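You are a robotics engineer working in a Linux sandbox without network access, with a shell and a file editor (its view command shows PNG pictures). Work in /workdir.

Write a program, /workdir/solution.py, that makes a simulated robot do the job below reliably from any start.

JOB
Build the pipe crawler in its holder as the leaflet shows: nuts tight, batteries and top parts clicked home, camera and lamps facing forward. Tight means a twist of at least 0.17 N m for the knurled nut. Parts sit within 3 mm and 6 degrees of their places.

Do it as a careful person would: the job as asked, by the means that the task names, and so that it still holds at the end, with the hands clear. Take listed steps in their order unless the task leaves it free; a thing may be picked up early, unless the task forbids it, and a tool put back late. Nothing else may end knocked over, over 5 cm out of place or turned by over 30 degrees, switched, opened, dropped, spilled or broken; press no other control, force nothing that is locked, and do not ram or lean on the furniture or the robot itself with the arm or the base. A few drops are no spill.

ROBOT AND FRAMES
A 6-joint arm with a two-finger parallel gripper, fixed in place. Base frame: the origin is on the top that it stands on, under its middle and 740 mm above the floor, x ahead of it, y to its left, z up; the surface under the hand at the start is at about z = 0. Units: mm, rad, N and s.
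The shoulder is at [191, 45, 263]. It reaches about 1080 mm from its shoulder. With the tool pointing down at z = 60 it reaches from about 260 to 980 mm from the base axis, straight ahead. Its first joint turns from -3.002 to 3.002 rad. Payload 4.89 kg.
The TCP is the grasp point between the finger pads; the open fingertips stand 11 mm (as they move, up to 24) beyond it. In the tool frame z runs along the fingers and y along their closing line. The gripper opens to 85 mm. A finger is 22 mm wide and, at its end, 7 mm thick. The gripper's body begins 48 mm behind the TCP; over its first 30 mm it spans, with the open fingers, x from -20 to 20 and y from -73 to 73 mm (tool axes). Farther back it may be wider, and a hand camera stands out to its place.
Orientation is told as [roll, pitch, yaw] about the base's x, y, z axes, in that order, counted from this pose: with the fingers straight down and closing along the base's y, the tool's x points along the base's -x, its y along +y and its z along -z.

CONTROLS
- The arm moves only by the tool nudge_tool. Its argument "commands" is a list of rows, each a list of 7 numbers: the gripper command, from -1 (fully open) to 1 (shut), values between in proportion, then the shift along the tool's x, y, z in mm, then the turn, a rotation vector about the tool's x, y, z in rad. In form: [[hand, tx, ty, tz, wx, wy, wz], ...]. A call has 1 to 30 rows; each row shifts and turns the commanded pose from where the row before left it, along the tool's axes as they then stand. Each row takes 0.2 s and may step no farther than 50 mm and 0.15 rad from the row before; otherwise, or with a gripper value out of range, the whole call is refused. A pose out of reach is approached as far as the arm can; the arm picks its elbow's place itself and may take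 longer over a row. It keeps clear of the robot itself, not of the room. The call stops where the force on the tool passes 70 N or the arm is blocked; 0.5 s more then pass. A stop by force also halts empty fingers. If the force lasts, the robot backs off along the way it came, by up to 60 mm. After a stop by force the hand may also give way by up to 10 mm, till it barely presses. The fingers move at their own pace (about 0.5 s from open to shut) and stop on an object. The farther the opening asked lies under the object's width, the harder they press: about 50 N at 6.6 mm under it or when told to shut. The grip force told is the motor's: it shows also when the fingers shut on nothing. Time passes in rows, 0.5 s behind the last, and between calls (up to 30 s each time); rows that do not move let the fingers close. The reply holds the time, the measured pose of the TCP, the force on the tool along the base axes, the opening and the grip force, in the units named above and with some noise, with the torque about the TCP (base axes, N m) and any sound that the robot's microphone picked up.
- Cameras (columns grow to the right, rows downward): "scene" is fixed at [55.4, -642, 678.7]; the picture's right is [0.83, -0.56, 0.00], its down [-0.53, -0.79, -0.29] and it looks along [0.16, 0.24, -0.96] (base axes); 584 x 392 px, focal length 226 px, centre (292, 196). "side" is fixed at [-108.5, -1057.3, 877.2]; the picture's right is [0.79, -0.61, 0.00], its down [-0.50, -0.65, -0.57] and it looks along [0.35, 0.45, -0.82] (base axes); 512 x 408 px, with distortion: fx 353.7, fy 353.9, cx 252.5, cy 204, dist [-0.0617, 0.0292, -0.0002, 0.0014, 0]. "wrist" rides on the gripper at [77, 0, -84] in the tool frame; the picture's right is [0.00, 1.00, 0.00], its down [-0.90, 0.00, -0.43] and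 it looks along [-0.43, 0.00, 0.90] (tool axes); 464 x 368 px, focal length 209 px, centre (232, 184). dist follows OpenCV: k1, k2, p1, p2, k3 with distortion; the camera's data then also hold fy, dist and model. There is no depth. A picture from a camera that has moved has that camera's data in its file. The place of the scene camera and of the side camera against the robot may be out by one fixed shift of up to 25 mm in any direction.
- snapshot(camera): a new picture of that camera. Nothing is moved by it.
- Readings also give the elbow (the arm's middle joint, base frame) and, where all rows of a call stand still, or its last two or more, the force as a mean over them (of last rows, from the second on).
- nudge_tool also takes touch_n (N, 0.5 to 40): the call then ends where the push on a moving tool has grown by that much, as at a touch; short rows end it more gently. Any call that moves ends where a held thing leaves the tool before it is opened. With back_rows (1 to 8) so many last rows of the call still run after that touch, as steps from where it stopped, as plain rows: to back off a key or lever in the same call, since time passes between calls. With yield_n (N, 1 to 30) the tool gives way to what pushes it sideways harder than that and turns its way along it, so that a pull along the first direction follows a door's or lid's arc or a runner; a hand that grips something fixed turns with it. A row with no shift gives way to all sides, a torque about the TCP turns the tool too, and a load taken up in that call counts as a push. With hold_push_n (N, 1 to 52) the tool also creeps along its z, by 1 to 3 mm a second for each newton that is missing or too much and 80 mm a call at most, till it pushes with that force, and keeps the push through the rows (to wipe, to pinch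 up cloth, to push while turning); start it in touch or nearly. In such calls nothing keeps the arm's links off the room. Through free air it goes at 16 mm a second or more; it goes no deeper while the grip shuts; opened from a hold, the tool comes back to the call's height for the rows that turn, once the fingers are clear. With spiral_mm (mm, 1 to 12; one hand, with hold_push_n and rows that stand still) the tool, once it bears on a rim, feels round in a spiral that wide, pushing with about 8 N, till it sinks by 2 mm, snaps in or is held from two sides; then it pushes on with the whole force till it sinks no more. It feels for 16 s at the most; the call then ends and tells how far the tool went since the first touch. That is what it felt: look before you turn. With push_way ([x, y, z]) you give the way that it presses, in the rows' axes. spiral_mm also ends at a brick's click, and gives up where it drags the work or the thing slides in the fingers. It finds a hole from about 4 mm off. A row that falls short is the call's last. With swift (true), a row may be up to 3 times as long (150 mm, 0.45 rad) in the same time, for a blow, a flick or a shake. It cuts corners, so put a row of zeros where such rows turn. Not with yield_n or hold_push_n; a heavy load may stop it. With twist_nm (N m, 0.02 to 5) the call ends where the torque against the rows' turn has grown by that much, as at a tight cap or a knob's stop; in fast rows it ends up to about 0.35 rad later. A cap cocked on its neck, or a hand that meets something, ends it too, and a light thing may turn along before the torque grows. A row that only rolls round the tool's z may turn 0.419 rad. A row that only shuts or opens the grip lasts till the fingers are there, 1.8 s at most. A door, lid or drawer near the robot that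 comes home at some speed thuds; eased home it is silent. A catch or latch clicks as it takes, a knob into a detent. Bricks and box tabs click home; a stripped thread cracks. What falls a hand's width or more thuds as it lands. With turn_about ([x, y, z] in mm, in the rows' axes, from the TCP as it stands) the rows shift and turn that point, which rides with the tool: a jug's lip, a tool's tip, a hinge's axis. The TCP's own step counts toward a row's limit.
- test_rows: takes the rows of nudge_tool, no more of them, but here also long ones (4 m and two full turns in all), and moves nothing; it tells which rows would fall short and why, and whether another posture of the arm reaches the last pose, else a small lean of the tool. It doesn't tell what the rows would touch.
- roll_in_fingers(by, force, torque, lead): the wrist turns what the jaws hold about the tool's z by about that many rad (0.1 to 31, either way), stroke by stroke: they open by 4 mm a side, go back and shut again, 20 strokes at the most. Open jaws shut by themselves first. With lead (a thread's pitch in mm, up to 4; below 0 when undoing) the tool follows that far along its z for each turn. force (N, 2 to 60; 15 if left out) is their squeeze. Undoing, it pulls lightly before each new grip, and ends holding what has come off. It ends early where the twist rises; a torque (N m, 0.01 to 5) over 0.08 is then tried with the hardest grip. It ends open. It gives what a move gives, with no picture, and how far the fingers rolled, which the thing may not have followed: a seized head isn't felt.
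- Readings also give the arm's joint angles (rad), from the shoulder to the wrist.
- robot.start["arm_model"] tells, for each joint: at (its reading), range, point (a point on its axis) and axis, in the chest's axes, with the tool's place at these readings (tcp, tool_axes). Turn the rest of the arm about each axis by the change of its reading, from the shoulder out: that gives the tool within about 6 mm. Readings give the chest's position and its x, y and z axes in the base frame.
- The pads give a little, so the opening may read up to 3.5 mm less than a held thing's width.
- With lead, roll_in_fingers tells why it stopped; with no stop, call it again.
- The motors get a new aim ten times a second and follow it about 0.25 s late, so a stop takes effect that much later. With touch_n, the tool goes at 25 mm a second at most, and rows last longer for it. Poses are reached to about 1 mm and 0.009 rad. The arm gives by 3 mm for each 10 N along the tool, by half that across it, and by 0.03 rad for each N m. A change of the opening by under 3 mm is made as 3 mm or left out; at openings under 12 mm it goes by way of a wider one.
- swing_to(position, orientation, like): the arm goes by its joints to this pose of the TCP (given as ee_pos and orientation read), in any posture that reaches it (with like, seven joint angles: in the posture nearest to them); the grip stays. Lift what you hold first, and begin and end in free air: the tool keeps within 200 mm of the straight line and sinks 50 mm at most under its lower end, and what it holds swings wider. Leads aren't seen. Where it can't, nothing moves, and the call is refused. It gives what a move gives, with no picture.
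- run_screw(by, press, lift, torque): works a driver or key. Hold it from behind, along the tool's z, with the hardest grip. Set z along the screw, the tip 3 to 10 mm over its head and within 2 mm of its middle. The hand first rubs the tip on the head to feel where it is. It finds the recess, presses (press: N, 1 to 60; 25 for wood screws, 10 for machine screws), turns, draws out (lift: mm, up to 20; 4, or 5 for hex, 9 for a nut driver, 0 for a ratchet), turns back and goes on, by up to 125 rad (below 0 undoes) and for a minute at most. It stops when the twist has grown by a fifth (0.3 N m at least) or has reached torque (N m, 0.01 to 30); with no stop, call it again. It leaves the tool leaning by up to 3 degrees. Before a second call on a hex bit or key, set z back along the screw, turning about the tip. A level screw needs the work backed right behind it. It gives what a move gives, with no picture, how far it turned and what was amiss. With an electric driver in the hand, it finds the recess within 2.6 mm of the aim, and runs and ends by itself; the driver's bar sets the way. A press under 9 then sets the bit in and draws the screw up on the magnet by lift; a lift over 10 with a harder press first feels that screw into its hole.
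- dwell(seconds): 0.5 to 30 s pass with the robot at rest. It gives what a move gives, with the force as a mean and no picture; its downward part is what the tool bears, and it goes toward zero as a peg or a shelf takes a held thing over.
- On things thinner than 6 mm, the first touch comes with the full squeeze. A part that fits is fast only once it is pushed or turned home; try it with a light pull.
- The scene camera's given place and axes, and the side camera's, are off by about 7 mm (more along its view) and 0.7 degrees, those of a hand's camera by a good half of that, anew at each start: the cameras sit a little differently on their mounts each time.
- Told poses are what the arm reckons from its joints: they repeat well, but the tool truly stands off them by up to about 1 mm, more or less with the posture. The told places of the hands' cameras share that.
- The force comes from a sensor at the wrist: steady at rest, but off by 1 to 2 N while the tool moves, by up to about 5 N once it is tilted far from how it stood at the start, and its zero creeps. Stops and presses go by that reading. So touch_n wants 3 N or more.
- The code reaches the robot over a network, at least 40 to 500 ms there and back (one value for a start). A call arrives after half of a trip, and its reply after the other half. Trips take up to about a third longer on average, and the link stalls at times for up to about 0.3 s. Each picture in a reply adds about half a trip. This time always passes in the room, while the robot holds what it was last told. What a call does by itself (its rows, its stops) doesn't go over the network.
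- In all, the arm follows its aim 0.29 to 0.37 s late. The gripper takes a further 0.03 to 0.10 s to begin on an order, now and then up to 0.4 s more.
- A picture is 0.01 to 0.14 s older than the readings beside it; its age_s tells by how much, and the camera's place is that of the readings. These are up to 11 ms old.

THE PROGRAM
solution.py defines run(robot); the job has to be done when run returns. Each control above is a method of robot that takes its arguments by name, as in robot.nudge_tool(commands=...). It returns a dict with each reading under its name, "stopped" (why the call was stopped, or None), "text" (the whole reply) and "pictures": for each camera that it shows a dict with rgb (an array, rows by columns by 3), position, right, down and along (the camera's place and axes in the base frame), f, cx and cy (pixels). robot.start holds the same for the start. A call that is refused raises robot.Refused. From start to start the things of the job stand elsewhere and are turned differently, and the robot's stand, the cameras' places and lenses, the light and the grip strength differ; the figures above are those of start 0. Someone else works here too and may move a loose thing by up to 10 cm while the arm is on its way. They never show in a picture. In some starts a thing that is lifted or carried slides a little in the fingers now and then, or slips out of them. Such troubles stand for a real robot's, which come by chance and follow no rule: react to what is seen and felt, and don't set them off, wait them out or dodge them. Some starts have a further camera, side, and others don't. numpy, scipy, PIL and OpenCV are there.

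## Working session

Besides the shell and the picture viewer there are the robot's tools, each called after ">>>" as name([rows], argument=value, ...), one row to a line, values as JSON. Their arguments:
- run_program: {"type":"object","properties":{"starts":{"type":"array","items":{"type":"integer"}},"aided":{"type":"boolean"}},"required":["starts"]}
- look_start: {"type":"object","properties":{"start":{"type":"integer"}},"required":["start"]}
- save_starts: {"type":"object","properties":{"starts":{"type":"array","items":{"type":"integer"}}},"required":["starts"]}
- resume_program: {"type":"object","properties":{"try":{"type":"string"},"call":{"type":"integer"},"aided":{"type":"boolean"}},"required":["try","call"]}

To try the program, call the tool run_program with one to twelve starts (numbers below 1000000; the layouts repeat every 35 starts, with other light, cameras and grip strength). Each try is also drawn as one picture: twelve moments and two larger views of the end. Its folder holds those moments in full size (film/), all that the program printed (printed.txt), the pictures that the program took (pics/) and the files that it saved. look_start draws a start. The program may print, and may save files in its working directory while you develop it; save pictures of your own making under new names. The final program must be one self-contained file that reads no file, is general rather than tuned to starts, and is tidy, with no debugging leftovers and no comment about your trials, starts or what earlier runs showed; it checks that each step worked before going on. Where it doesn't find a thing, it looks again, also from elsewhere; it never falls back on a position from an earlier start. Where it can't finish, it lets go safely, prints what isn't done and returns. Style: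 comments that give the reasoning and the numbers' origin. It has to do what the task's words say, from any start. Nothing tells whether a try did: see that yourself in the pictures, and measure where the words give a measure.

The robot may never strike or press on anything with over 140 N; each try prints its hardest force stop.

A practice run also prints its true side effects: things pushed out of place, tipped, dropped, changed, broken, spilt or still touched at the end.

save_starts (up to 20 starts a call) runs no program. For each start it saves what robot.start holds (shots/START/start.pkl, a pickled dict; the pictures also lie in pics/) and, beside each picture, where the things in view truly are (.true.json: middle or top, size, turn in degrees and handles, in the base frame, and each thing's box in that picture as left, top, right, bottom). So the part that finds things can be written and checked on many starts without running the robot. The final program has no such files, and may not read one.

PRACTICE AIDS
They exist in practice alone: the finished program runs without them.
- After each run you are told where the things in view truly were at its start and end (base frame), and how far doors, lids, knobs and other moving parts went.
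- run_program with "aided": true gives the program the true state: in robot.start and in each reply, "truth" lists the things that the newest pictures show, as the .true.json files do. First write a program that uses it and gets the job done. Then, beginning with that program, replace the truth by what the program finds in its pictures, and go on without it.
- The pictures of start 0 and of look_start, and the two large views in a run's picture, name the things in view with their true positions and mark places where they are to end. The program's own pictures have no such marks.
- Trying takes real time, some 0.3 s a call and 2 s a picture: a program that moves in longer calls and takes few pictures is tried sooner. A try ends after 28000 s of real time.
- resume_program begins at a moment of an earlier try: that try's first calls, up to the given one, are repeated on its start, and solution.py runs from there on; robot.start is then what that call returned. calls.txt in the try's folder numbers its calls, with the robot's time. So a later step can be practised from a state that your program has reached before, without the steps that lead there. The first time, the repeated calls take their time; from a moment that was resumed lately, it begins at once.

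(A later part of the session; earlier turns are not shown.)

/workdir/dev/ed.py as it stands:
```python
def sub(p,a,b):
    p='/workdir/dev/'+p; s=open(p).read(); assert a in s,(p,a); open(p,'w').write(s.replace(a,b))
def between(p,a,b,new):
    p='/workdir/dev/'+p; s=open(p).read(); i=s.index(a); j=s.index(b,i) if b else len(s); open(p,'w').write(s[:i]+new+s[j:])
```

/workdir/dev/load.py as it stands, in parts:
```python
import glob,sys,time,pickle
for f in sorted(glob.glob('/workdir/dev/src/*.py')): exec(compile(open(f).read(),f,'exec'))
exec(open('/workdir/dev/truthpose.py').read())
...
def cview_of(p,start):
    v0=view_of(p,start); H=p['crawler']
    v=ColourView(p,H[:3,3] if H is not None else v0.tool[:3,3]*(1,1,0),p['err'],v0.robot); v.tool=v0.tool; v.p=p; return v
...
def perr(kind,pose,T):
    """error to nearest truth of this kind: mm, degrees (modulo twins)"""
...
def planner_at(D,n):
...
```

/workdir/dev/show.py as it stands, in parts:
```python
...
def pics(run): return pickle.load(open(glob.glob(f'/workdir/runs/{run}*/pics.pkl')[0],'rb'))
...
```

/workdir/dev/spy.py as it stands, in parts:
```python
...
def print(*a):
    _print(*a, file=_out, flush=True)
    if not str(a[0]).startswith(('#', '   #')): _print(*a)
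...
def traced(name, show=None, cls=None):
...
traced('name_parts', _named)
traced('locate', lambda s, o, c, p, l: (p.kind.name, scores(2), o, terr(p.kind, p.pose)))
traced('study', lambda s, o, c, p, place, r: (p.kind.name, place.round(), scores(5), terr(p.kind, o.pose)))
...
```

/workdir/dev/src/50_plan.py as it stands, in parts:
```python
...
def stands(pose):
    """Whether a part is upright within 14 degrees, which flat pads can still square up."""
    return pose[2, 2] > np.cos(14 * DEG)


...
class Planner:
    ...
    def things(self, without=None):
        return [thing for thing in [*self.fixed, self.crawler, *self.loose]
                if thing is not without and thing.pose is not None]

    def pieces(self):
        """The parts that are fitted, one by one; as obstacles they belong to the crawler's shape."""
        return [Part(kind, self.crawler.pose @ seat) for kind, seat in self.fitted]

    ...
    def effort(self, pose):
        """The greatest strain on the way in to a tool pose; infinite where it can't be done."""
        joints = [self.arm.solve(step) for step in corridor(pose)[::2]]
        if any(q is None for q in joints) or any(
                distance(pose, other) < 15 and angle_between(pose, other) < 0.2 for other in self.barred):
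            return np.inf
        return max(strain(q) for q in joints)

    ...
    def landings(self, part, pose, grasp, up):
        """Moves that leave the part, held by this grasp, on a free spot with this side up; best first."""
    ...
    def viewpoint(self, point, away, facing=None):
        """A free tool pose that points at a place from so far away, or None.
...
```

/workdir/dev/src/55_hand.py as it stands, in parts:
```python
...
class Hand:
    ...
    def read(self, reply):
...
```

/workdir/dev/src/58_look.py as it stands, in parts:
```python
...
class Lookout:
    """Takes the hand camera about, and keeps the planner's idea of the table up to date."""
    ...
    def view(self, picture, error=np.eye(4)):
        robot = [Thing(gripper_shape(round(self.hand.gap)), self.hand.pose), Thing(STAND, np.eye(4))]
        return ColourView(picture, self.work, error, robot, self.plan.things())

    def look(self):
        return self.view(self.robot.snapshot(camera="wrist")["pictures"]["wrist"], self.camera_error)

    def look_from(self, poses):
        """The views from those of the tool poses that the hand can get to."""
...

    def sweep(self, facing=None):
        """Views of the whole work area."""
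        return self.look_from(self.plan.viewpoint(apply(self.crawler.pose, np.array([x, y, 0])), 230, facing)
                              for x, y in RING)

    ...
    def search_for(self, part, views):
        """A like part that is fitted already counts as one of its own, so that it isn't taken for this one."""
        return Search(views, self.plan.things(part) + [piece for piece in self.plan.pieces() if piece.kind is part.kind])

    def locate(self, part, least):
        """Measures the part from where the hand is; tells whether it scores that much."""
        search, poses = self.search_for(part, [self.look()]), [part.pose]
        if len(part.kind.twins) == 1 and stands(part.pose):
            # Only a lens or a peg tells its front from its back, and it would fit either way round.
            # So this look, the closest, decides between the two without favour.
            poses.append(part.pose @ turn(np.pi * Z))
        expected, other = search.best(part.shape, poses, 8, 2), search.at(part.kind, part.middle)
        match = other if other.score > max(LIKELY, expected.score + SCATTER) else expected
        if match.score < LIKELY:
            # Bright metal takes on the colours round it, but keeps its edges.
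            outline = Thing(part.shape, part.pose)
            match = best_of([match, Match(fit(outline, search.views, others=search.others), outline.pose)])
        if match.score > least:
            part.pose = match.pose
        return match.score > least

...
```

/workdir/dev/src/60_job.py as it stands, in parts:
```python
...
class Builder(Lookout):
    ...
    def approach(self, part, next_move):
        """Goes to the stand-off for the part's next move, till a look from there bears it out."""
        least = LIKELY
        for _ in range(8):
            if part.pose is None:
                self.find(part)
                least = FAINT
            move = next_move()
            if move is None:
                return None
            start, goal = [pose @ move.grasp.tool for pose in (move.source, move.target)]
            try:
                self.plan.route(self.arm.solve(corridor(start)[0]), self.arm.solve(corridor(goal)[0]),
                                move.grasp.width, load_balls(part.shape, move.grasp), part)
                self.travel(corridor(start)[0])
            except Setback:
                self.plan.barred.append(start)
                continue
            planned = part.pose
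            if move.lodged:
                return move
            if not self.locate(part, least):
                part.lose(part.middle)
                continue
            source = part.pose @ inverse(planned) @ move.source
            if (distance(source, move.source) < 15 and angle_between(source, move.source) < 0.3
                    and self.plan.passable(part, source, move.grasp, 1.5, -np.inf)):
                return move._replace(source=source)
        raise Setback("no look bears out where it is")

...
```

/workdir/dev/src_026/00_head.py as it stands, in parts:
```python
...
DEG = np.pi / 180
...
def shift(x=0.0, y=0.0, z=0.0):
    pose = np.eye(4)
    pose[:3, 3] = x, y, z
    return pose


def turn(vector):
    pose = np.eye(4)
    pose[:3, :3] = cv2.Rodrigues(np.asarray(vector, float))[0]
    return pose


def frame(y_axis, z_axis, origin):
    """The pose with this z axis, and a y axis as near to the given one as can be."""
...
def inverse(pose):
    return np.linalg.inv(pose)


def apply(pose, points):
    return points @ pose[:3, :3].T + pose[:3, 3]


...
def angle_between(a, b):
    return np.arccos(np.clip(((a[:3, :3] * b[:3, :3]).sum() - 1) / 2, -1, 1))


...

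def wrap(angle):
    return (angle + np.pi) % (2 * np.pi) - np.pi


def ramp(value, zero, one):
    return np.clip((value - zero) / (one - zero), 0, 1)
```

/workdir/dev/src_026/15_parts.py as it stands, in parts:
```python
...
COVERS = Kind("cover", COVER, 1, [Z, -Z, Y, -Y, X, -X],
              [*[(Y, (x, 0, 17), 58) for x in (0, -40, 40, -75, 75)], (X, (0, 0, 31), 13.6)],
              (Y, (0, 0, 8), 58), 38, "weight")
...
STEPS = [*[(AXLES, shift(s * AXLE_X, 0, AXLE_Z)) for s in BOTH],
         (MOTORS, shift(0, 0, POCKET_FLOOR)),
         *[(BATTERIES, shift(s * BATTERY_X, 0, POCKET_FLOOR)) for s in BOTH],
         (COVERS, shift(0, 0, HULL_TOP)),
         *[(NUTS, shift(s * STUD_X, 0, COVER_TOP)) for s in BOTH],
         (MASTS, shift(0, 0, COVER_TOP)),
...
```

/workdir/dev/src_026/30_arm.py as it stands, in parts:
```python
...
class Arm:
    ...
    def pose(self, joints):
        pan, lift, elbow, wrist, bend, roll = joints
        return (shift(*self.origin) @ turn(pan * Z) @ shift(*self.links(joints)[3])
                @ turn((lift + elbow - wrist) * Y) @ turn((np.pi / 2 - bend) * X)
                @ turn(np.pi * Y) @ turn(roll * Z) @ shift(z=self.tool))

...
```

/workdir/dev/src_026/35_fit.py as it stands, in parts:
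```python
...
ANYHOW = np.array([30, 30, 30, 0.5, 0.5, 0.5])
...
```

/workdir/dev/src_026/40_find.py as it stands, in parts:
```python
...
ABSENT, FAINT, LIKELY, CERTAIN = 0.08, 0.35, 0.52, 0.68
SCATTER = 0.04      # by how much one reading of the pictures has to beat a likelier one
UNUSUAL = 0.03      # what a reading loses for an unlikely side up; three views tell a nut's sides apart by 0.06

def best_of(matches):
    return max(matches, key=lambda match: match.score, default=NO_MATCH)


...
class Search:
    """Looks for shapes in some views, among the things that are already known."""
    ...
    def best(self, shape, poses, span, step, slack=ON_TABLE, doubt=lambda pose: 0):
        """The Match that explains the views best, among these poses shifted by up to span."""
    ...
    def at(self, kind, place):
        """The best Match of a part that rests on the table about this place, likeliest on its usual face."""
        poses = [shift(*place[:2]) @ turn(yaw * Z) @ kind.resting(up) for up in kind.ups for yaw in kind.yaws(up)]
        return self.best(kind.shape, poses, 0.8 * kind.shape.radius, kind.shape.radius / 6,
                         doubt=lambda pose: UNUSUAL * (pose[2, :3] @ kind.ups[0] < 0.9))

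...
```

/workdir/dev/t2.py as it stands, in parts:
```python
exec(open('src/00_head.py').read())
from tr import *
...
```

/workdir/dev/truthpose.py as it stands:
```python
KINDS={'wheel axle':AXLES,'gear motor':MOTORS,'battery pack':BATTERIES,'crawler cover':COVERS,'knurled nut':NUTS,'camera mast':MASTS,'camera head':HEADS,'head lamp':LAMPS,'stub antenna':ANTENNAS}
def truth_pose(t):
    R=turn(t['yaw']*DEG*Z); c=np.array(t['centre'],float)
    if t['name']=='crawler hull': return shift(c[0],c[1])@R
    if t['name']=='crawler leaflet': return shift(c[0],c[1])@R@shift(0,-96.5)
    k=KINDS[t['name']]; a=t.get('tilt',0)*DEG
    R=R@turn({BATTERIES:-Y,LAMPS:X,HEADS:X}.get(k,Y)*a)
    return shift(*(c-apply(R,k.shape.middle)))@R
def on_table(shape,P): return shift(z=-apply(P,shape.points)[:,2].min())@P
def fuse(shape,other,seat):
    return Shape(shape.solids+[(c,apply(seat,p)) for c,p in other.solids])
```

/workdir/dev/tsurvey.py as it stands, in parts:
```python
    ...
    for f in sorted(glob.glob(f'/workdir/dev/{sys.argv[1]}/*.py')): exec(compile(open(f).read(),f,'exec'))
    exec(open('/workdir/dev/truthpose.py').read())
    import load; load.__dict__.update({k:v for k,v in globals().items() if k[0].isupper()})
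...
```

View /tmp/v.png

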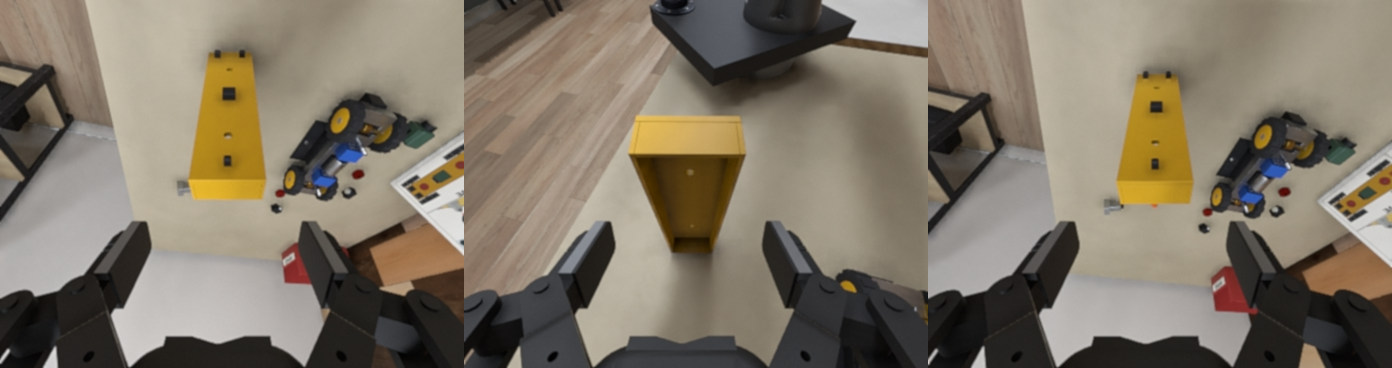

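```bash
cd /workdir/dev; ./py <<'EOF'
from ed import *
J='src/60_job.py'; L='src/58_look.py'
between(L,"    def locate(self, part, least):","        if match.score < LIKELY:\n            # Bright",'''    def locate(self, part, least, margin):
        """Measures the part from where the hand is; tells whether it scores that much.

        A reading other than the expected one has to be better by the margin.
        """
        def doubt(pose):
            return margin / 2 * (angle_between(pose, part.pose) > 1 and not stands(pose))

        search, poses = self.search_for(part, [self.look()]), [part.pose]
        if len(part.kind.twins) == 1:
            # Only a lens or a peg tells its front from its back, and it would fit either way round.
            # So once it stands, this look, the closest, decides between the two without favour.
            poses.append(part.pose @ turn(np.pi * Z))
        expected, other = search.best(part.shape, poses, 8, 2, doubt=doubt), search.at(part.kind, part.middle)
        match = other if other.score > max(LIKELY, expected.score + margin) else expected
''')
sub(J,'''        least = LIKELY
        for _ in range(8):
''','''        least = LIKELY
        for looks in range(1, 9):
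''')
sub(J,'''            if not self.locate(part, least):
''','''            # The margin grows, or looks from two sides might overrule each other for ever.
            if not self.locate(part, least, looks * SCATTER):
''')
sub('spy.py',"traced('locate', lambda s, o, c, p, l:","traced('locate', lambda s, o, c, p, *l:")
EOF
cd ..; python3 - <<'EOF'
import re,glob
for run in ('016','017','024','026','028'):
    v=[]
    for f in sorted(glob.glob(f'runs/{run}*/log.txt')):
        for l in open(f):
            if l.startswith('verdict'): v+=[float(x) for x in re.findall(r'axle ([\d.]+)/',l)]
    print(run,sorted(v))
EOF
cd dev; ./py <<'EOF'
exec(open('load.py').read())
for st in (375,380):
  D=pickle.load(open(f'/workdir/runs/028_start{st}/pics.pkl','rb')); last=None; H=None
  for p in D['pics']:
    T=p['truth'] or []
    h=[t for t in T if t['name']=='crawler hull']
    if not h: continue
    H=truth_pose(h[0]); a=sorted(tuple(apply(inverse(H),np.array(t['centre'],float)).round(1)[:2]) for t in T if t['name']=='wheel axle' and t['centre'][2]==38)
    s=str([(float(x),float(y)) for x,y in a])+str(h[0]['centre'])+str(h[0]['yaw'])
    if len(a)==2 and s!=last: print(st,p['n'],p['name'][:30],p['seated'],s); last=s
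EOF
```

```text
016 [0.2, 0.2, 0.2, 0.8, 0.8, 0.8, 0.9, 0.9, 0.9, 0.9, 0.9, 1.0, 1.0, 1.0, 1.1, 1.1, 1.1, 1.4, 1.4, 1.4, 1.4, 1.5, 1.5, 2.2]
017 [0.0, 0.2, 0.2, 0.2, 0.2, 0.2, 0.2, 0.8, 0.9, 0.9, 1.0, 1.1, 1.1, 1.1, 1.1, 1.1, 1.4, 1.4, 1.4, 1.4, 1.4, 1.4, 2.2, 2.2]
024 [0.0, 0.2, 0.2, 0.9, 0.9, 0.9, 0.9, 0.9, 1.0, 1.0, 1.1, 1.1, 1.1, 1.1, 1.4, 1.4, 1.4, 1.4, 1.4, 1.4, 1.4, 2.2, 2.2, 2.3]
026 [0.2, 0.2, 0.8, 0.9, 0.9, 0.9, 0.9, 1.1, 1.2, 1.2, 1.2, 1.4, 1.5, 1.8, 2.1, 156.9]
028 [0.2, 0.2, 0.2, 0.2, 0.2, 0.8, 0.9, 0.9, 1.1, 1.1, 1.1, 1.2, 1.4, 1.4, 2.2, 2.8]
375 62 fit_in wheel axle/check_seat w 1 [(-79.2, -1.4), (79.2, -1.4)][629.0, -247.0, 52.0]-45.0
375 151 fit_in battery pack/check_seat 3 [(-79.9, -0.7), (79.2, -2.8)][630.0, -247.0, 52.0]-44.0
375 169 locate battery pack 4 [(-79.9, -0.7), (79.2, -1.4)][629.0, -247.0, 52.0]-45.0
375 207 fit_in battery pack/check_seat 4 [(-79.2, -1.4), (79.2, -1.4)][629.0, -247.0, 52.0]-44.0
375 253 locate cover 5 [(-79.9, -0.7), (79.2, -1.4)][630.0, -247.0, 52.0]-45.0
375 267 fit_in cover/check_seat cover 5 [(-79.2, -1.4), (79.2, -1.4)][629.0, -247.0, 52.0]-45.0
375 297 fit_in knurled nut/check_seat  6 [(-79.2, -1.4), (79.2, -1.4)][630.0, -247.0, 52.0]-44.0
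375 327 fit_in knurled nut/check_seat  7 [(-78.5, -2.2), (79.2, 0.0)][629.0, -247.0, 52.0]-44.0
375 355 locate camera head 9 [(-79.2, -1.4), (79.9, -0.7)][629.0, -247.0, 52.0]-44.0
375 405 locate antenna 10 [(-80.0, -2.1), (78.5, -0.7)][630.0, -248.0, 52.0]-44.0
375 439 locate head lamp 11 [(-78.5, -2.2), (79.9, -0.7)][629.0, -247.0, 52.0]-44.0
375 468 fit_in head lamp/check_seat he 11 [(-79.2, -2.8), (79.9, -0.7)][629.0, -247.0, 52.0]-45.0
375 479 locate head lamp 12 [(-79.9, -2.1), (79.2, -1.4)][629.0, -247.0, 52.0]-45.0
375 520 fit_in head lamp/check_seat he 12 [(-79.3, -2.9), (79.9, -0.7)][630.0, -247.0, 52.0]-44.0
375 628 inspect 13 [(-79.2, -2.8), (79.2, -0.0)][629.0, -247.0, 52.0]-45.0
380 73 fit_in wheel axle/check_seat w 1 [(-78.5, 0.7), (78.5, 0.7)][629.0, -247.0, 52.0]-45.0
380 92 fit_in gear motor/check_seat g 2 [(-78.5, -0.7), (78.5, 0.7)][630.0, -247.0, 52.0]-46.0
380 120 locate battery pack 4 [(-78.5, 0.7), (78.5, 0.7)][629.0, -247.0, 52.0]-45.0
380 159 recover battery pack/carry bat 4 [(-78.5, 0.7), (78.5, 0.7)][629.0, -248.0, 52.0]-45.0
380 200 fit_in cover/check_seat cover 5 [(-78.5, 0.7), (77.8, -0.0)][630.0, -248.0, 52.0]-45.0
380 220 fit_in knurled nut/check_seat  6 [(-78.5, 0.7), (78.5, 0.8)][629.0, -247.0, 52.0]-44.0
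380 250 fit_in knurled nut/check_seat  7 [(-78.5, 0.8), (79.2, 1.4)][629.0, -247.0, 52.0]-46.0
380 288 locate camera head 9 [(-78.5, 0.7), (78.5, 0.7)][630.0, -247.0, 52.0]-45.0
380 364 locate antenna 10 [(-78.5, 0.7), (78.5, 0.7)][629.0, -247.0, 52.0]-45.0
380 398 locate head lamp 11 [(-78.5, 2.1), (78.5, 0.7)][629.0, -247.0, 52.0]-45.0
380 421 locate head lamp 12 [(-77.8, 0.1), (78.5, 0.7)][630.0, -247.0, 52.0]-46.0
380 455 inspect 13 [(-78.5, 2.1), (78.5, 0.7)][629.0, -247.0, 52.0]-45.0
```

```bash
cd /workdir/dev; ./py <<'EOF'
exec(open('load.py').read())
D=pickle.load(open('/workdir/runs/028_start376/pics.pkl','rb'))
for n in (289,291,293):
    P,p=planner_at(D,n); P.fitted=STEPS[:p['seated']]
    L=Lookout.__new__(Lookout); L.plan=P; L.crawler=P.crawler; v=cview_of(p,D['start']); L.look=lambda: v
    part=next(q for q in P.loose if q.kind is COVERS); b=part.pose
    print(n,'before',b[:3,0].round(1),b[:3,2].round(1),L.locate(part,LIKELY,SCATTER),'after',part.pose[:3,0].round(1),part.pose[:3,2].round(1),perr(COVERS,part.pose,p['truth'])[0])
EOF
cat src/35_fit.py
```

```text
289 before [0. 0. 1.] [-0.9  0.5  0. ] True after [-0.  0. -1.] [-0.9  0.5  0. ] 0.3988304394300517
291 before [-0.  0. -1.] [ 0.9 -0.5 -0. ] True after [ 0. -0.  1.] [-0.9  0.5  0. ] 1.409413299023682
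293 before [ 0. -0.  1.] [-0.9  0.5  0. ] True after [-0.  0. -1.] [-0.9  0.5  0. ] 0.5183176543240066
# ------------------------------------------------------------------- fitting shapes to pictures

# How far a pose may be out before a fit: shifts along and turns about x, y and z.
ON_TABLE = np.array([30, 30, 0.3, 0.01, 0.01, 0.5])
UPRIGHT = np.array([30, 30, 8, 0.01, 0.01, 0.5])
ANYHOW = np.array([30, 30, 30, 0.5, 0.5, 0.5])
MOUNTING = np.array([4, 4, 4, 0.008, 0.008, 0.008])         # as given for the hand camera


@functools.lru_cache(maxsize=None)
def gripper_shape(gap):
    """What the hand camera sees of the gripper, widened by 1.5 mm to take in its blurred rim."""
    solids = [*finger_solids(gap), box(24, 36, (-90, -50))]
    return Shape([(BLACK, (solid[:, None] + box(1.5, 1.5, 1.5)).reshape(-1, 3)) for solid in solids])


def screw(pose, motion, axes):
    """The pose, shifted along and turned about the axes of a frame."""
    return axes @ shift(*motion[:3]) @ turn(motion[3:]) @ inverse(axes) @ pose


def camera_pose(picture):
    pose = shift(*picture["position"])
    pose[:3, :3] = np.c_[picture["right"], picture["down"], picture["along"]]
    return pose


class View:
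    """A picture with its camera's pose, and the parts of the robot that may be in it."""

    def __init__(self, picture, error=np.eye(4), robot=()):
        self.told = camera_pose(picture)
        self.pose = self.told @ error
        self.robot = list(robot)
        self.rgb = picture["rgb"].astype(np.float32)
        self.size = np.array(self.rgb.shape[1::-1])
        # The given centre counts from the first pixel's corner, not from its middle.
        self.focal, self.centre = picture["f"], np.array([picture["cx"], picture["cy"]]) - 0.5

    @property
    def eye(self):
        return self.pose[:3, 3]

    def project(self, points):
        local = (points - self.eye) @ self.pose[:3, :3]
        return local[..., :2] / np.maximum(local[..., 2:], 1) * self.focal + self.centre

    def rays(self, pixels):
        """Through each pixel, one step of depth long."""
        return np.c_[(pixels - self.centre) / self.focal, np.ones(len(pixels))] @ self.pose[:3, :3].T

    def depth(self, points):
        return (points - self.eye) @ self.pose[:3, 2]

    def frames(self, pixels):
        return np.all((pixels > 2) & (pixels < self.size - 3), axis=-1)

    def passes(self, rays, thing):
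        """Which rays go through the ball round the thing."""
        ahead = thing.middle - self.eye
        return ahead @ ahead - np.maximum(unit(rays) @ ahead, 0) ** 2 < thing.shape.radius ** 2

    def nearest(self, pixels, things):
        """The depth at which each pixel meets the robot or one of the things."""
        rays, depth = self.rays(pixels), np.full(len(pixels), np.inf)
        for thing in [*self.robot, *things]:
            near = self.passes(rays, thing)
            if near.any():
                depth[near] = np.minimum(depth[near], thing.hit(self.eye, rays[near])[0])
        return depth

    def sees(self, points, things=()):
        pixels = self.project(points)
        return self.frames(pixels) & (self.depth(points) > 20) & (self.depth(points) < self.nearest(pixels, things))

    @staticmethod
    def sample(image, pixels):
        """The image's values at an array of (column, row) pairs, with two leading axes."""
        return cv2.remap(image, pixels.astype(np.float32), None, cv2.INTER_LINEAR, borderMode=cv2.BORDER_REPLICATE)

    def edges(self, thing, reach, others):
        """Pairs points of the thing's outline with the picture's edges up to reach pixels away.

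        Gives the points, the change of their pixel across the edge for each mm that they move,
        how many pixels they miss the edge by, and how sure that edge is (0 to 1).
        """
        mm_per_pixel = np.linalg.norm(thing.middle - self.eye) / self.focal
        points, ways = thing.shape.outline(apply(inverse(thing.pose), self.eye),
                                           max(2 * mm_per_pixel, thing.shape.radius / 30))
        points, ways = apply(thing.pose, points), ways @ thing.pose[:3, :3].T
        seen = self.sees(points, others)
        if not seen.any():
            return np.zeros((0, 3)), np.zeros((0, 3)), np.zeros(0), np.zeros(0)
        points, pixels = points[seen], self.project(points[seen])
        along = unit(self.project(points + 0.1 * ways[seen]) - pixels)
        across = along[:, ::-1] * (1, -1)
        steps = np.arange(-reach - 1, reach + 1.01, 0.25)
        line = pixels[:, None] + steps[:, None] * across[:, None]
        profile = sum(self.sample(self.rgb, line + k * along[:, None]) for k in (-1, 0, 1)) / 3
        contrast = np.linalg.norm(profile[:, 6:] - profile[:, :-6], axis=2)
        before, here, after = contrast[:, :-2], contrast[:, 1:-1], contrast[:, 2:]
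        # A strong edge wins, but only up to a point: a nearer one of fair contrast goes first.
        merit = np.sqrt(here) * (here >= after) * (here > before) * np.exp(-(steps[4:-4] / reach) ** 2)
        best = np.arange(len(points)), merit.argmax(1)
        misses = steps[4:-4][best[1]] + (before - after)[best] / 8 / np.minimum(
            (before - 2 * here + after)[best], -1e-3)
        slopes = np.c_[across * self.focal, -(across * (pixels - self.centre)).sum(1)] @ self.pose[:3, :3].T
        sureness = ramp(here[best], 6, 20) * (merit[best] > 0)
        return points, slopes / self.depth(points)[:, None], np.clip(misses, -reach, reach), sureness


def fit(thing, views, slack=ON_TABLE, others=(), reaches=(4, 2.5, 1.5, 1.5), mounting=None):
    """Moves the thing till its outline lies on the pictures' edges; gives the share that does.

    With a mounting slack, the camera's place on the hand is corrected along with it.
    """
    axes = shift(*thing.middle)
    prior = np.r_[slack, np.full(6, 1e-6) if mounting is None else mounting] ** -2.0
    moved, share = np.zeros(12), 0.0
    for reach in reaches:
        rows = [np.zeros((0, 15))]
        for view in views:
            points, slopes, misses, sureness = view.edges(thing, reach, others)
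            rates = [np.c_[slopes @ at[:3, :3], np.cross(points - at[:3, 3], slopes) @ at[:3, :3]]
                     for at in (axes, view.pose)]
            # Neighbouring points err alike, by about half a pixel: a view counts as 40 points at most.
            rows.append(np.c_[rates[0], -rates[1], misses, sureness, 4 * sureness * 40 / max(len(points), 40)])
        rows = np.vstack(rows)
        if len(rows) < 8:
            return 0.0
        rates, (misses, sureness, weights), step = rows[:, :12], rows[:, 12:].T, np.zeros(12)
        for width in (reach, reach / 2, reach / 3):
            weighted = rates.T * weights / (1 + ((misses - rates @ step) / width) ** 2) ** 2
            step = np.linalg.solve(weighted @ rates + np.diag(prior), weighted @ misses - prior * moved)
        moved += step
        thing.pose, axes = screw(thing.pose, step[:6], axes), shift(*axes[:3, :3] @ step[:3]) @ axes
        if mounting is not None:
            for view in views:
                view.pose = screw(view.pose, step[6:], view.pose)
        share = np.mean(sureness * np.exp(-(misses - rates @ step) ** 2))
    return share
```

```bash
cd /workdir/dev; cat drop.py; ./py <<'EOF'
from ed import *
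sub('src/40_find.py',"UNUSUAL = 0.03      # what a reading loses for an unlikely side up; three views tell a nut's sides apart by 0.06","UNUSUAL = 0.03      # what a reading loses for an unlikely side up: under the scatter, so it only breaks ties")
import ast,re,glob,json,collections
src=''.join(open(f).read() for f in sorted(glob.glob('src/*.py')))
t=ast.parse(src)
names=set()
for n in ast.walk(t):
    if isinstance(n,(ast.FunctionDef,ast.ClassDef)): names.add(n.name)
    if isinstance(n,ast.Name) and isinstance(n.ctx,ast.Store): names.add(n.id)
    if isinstance(n,ast.Attribute) and isinstance(n.ctx,ast.Store): names.add(n.attr)
    if isinstance(n,ast.arg): names.add(n.arg)
print('used once:',[n for n in names if len(re.findall(r'\b'+re.escape(n)+r'\b',src))<2])
print('long lines',[(i+1,len(l)) for i,l in enumerate(src.split('\n')) if len(l)>120])
c=collections.Counter()
for f in glob.glob('/workdir/shots/*/pics/*.json')+glob.glob('/workdir/runs/02*/pics/000*.json'):
    if 'true' in f: continue
    d=json.load(open(f)); c[f.split('_')[-1],'dist' in d]+=1
print(c)
EOF
```

```text
# fault injection: drops parts over the crawler
_carry0 = Builder.carry
def _dropping(self, part, move):
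    if 'rng' not in CTX:
        CTX['rng'] = np.random.default_rng(int(abs(self.robot.start['pictures']['wrist']['rgb'].astype(int).sum())))
        CTX['todo'] = set(CTX['rng'].choice(13, 4, replace=False).tolist()); print('drops at', sorted(CTX['todo']))
    move = _carry0(self, part, move)
    if move.seat is not None and len(self.plan.fitted) in CTX['todo']:
        CTX['todo'].discard(len(self.plan.fitted)); r = CTX['rng']
        x, y = r.uniform(-100, 100), r.uniform(-35, 35)
        d = (apply(self.crawler.pose, np.array([x, y, 0])) - move.target[:3, 3]) * (1, 1, 0)
        self.hand.go(shift(*d) @ shift(z=25) @ self.hand.pose)
        g = self.hand.gap; self.hand.grip(g + 25); self.hand.grip(0)
        say('DROP', part.kind.name, 'step', len(self.plan.fitted), round(x), round(y))
        raise Setback('it slipped from the grip (injected)')
    return move
Builder.carry = _dropping
used once: ['run', 'wrap']
long lines [(293, 123), (815, 121), (883, 127), (1104, 121), (1419, 126), (1469, 123), (1515, 121), (1700, 122)]
Counter({('wrist.json', False): 95, ('scene.json', False): 95, ('side.json', True): 95})
```

```bash
cd /workdir/dev; ./py <<'EOF'
from ed import *
sub('src/00_head.py','''def wrap(angle):
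    return (angle + np.pi) % (2 * np.pi) - np.pi


''','')
open('truthpose.py','a').write('def wrap(angle): return (angle + np.pi) % (2 * np.pi) - np.pi\n')
sub('drop.py',"choice(13, 4,","choice(13, 3,")
EOF
awk 'length>120 {print FILENAME": "FNR": "$0}' src/*.py
```

```text
src/15_parts.py: 48:         return max((pose @ same for same in self.alike), key=lambda same: (self.ups @ same[2, :3]).max() + same[2, 2] / 99)
src/40_find.py: 171:                 sums += np.dstack([agrees, telling]) * (300 / np.linalg.norm(points - view.eye, axis=-1))[..., None] ** 4
src/40_find.py: 239:         match = best_of(self.best(shape, shift(*seed) @ kind.attitudes @ centred, 0.6 * shape.radius, shape.radius / 5, ANYHOW)
src/50_plan.py: 213:         costs = [cost + self.effort(target @ grasp.tool) + 0.1 * angle_between(target, pose) for cost, target in targets]
src/58_look.py: 67:         return self.look_from([self.plan.viewpoint(point, away, apply(turn(2 * np.pi * k / sides * Z), self.hand.pose[:3, 0]))
src/58_look.py: 117:             views += self.look_from(hull @ shift(z=height) @ turn(side * lean * DEG * X) @ frame(side * Y, -Z, np.zeros(3))
src/58_look.py: 163:         return Search(views, self.plan.things(part) + [piece for piece in self.plan.pieces() if piece.kind is part.kind])
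src/60_job.py: 113:                 for landing in itertools.islice(self.plan.landings(part, move.source, move.grasp, move.target[2, :3]), 1):
```

```bash
cd /workdir/dev; ./py <<'EOF'
from ed import *
sub('src/15_parts.py',"        return max((pose @ same for same in self.alike), key=lambda same: (self.ups @ same[2, :3]).max() + same[2, 2] / 99)",
"        return max((pose @ same for same in self.alike),\n                   key=lambda same: (self.ups @ same[2, :3]).max() + same[2, 2] / 99)")
sub('src/40_find.py',"                sums += np.dstack([agrees, telling]) * (300 / np.linalg.norm(points - view.eye, axis=-1))[..., None] ** 4",
"                nearness = 300 / np.linalg.norm(points - view.eye, axis=-1, keepdims=True)\n                sums += np.dstack([agrees, telling]) * nearness ** 4")
sub('src/40_find.py',"        match = best_of(self.best(shape, shift(*seed) @ kind.attitudes @ centred, 0.6 * shape.radius, shape.radius / 5, ANYHOW)\n",
"        poses = kind.attitudes @ centred\n        match = best_of(self.best(shape, shift(*seed) @ poses, 0.6 * shape.radius, shape.radius / 5, ANYHOW)\n")
sub('src/50_plan.py',"        costs = [cost + self.effort(target @ grasp.tool) + 0.1 * angle_between(target, pose) for cost, target in targets]",
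"        costs = [cost + self.effort(target @ grasp.tool) + 0.1 * angle_between(target, pose)\n                 for cost, target in targets]")
between('src/58_look.py',"        return self.look_from([self.plan.viewpoint(point, away, apply(turn","\n    def sweep",'''        facings = [apply(turn(2 * np.pi * k / sides * Z), self.hand.pose[:3, 0]) for k in range(sides)]
        return self.look_from([self.plan.viewpoint(point, away, facing) for facing in facings])
''')
sub('src/58_look.py',"            views += self.look_from(hull @ shift(z=height) @ turn(side * lean * DEG * X) @ frame(side * Y, -Z, np.zeros(3))\n",
"            above = hull @ shift(z=height)\n            views += self.look_from(above @ turn(side * lean * DEG * X) @ frame(side * Y, -Z, np.zeros(3))\n")
sub('src/58_look.py',"        return Search(views, self.plan.things(part) + [piece for piece in self.plan.pieces() if piece.kind is part.kind])",
"        fitted = [piece for piece in self.plan.pieces() if piece.kind is part.kind]\n        return Search(views, self.plan.things(part) + fitted)")
sub('src/60_job.py','''                for landing in itertools.islice(self.plan.landings(part, move.source, move.grasp, move.target[2, :3]), 1):
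''','''                landing = next(self.plan.landings(part, move.source, move.grasp, move.target[2, :3]), None)
                if landing:
''')
EOF
awk 'length>120' src/*.py; ./build.sh dev drop.py
```

```text
2051 ../solution.py
```

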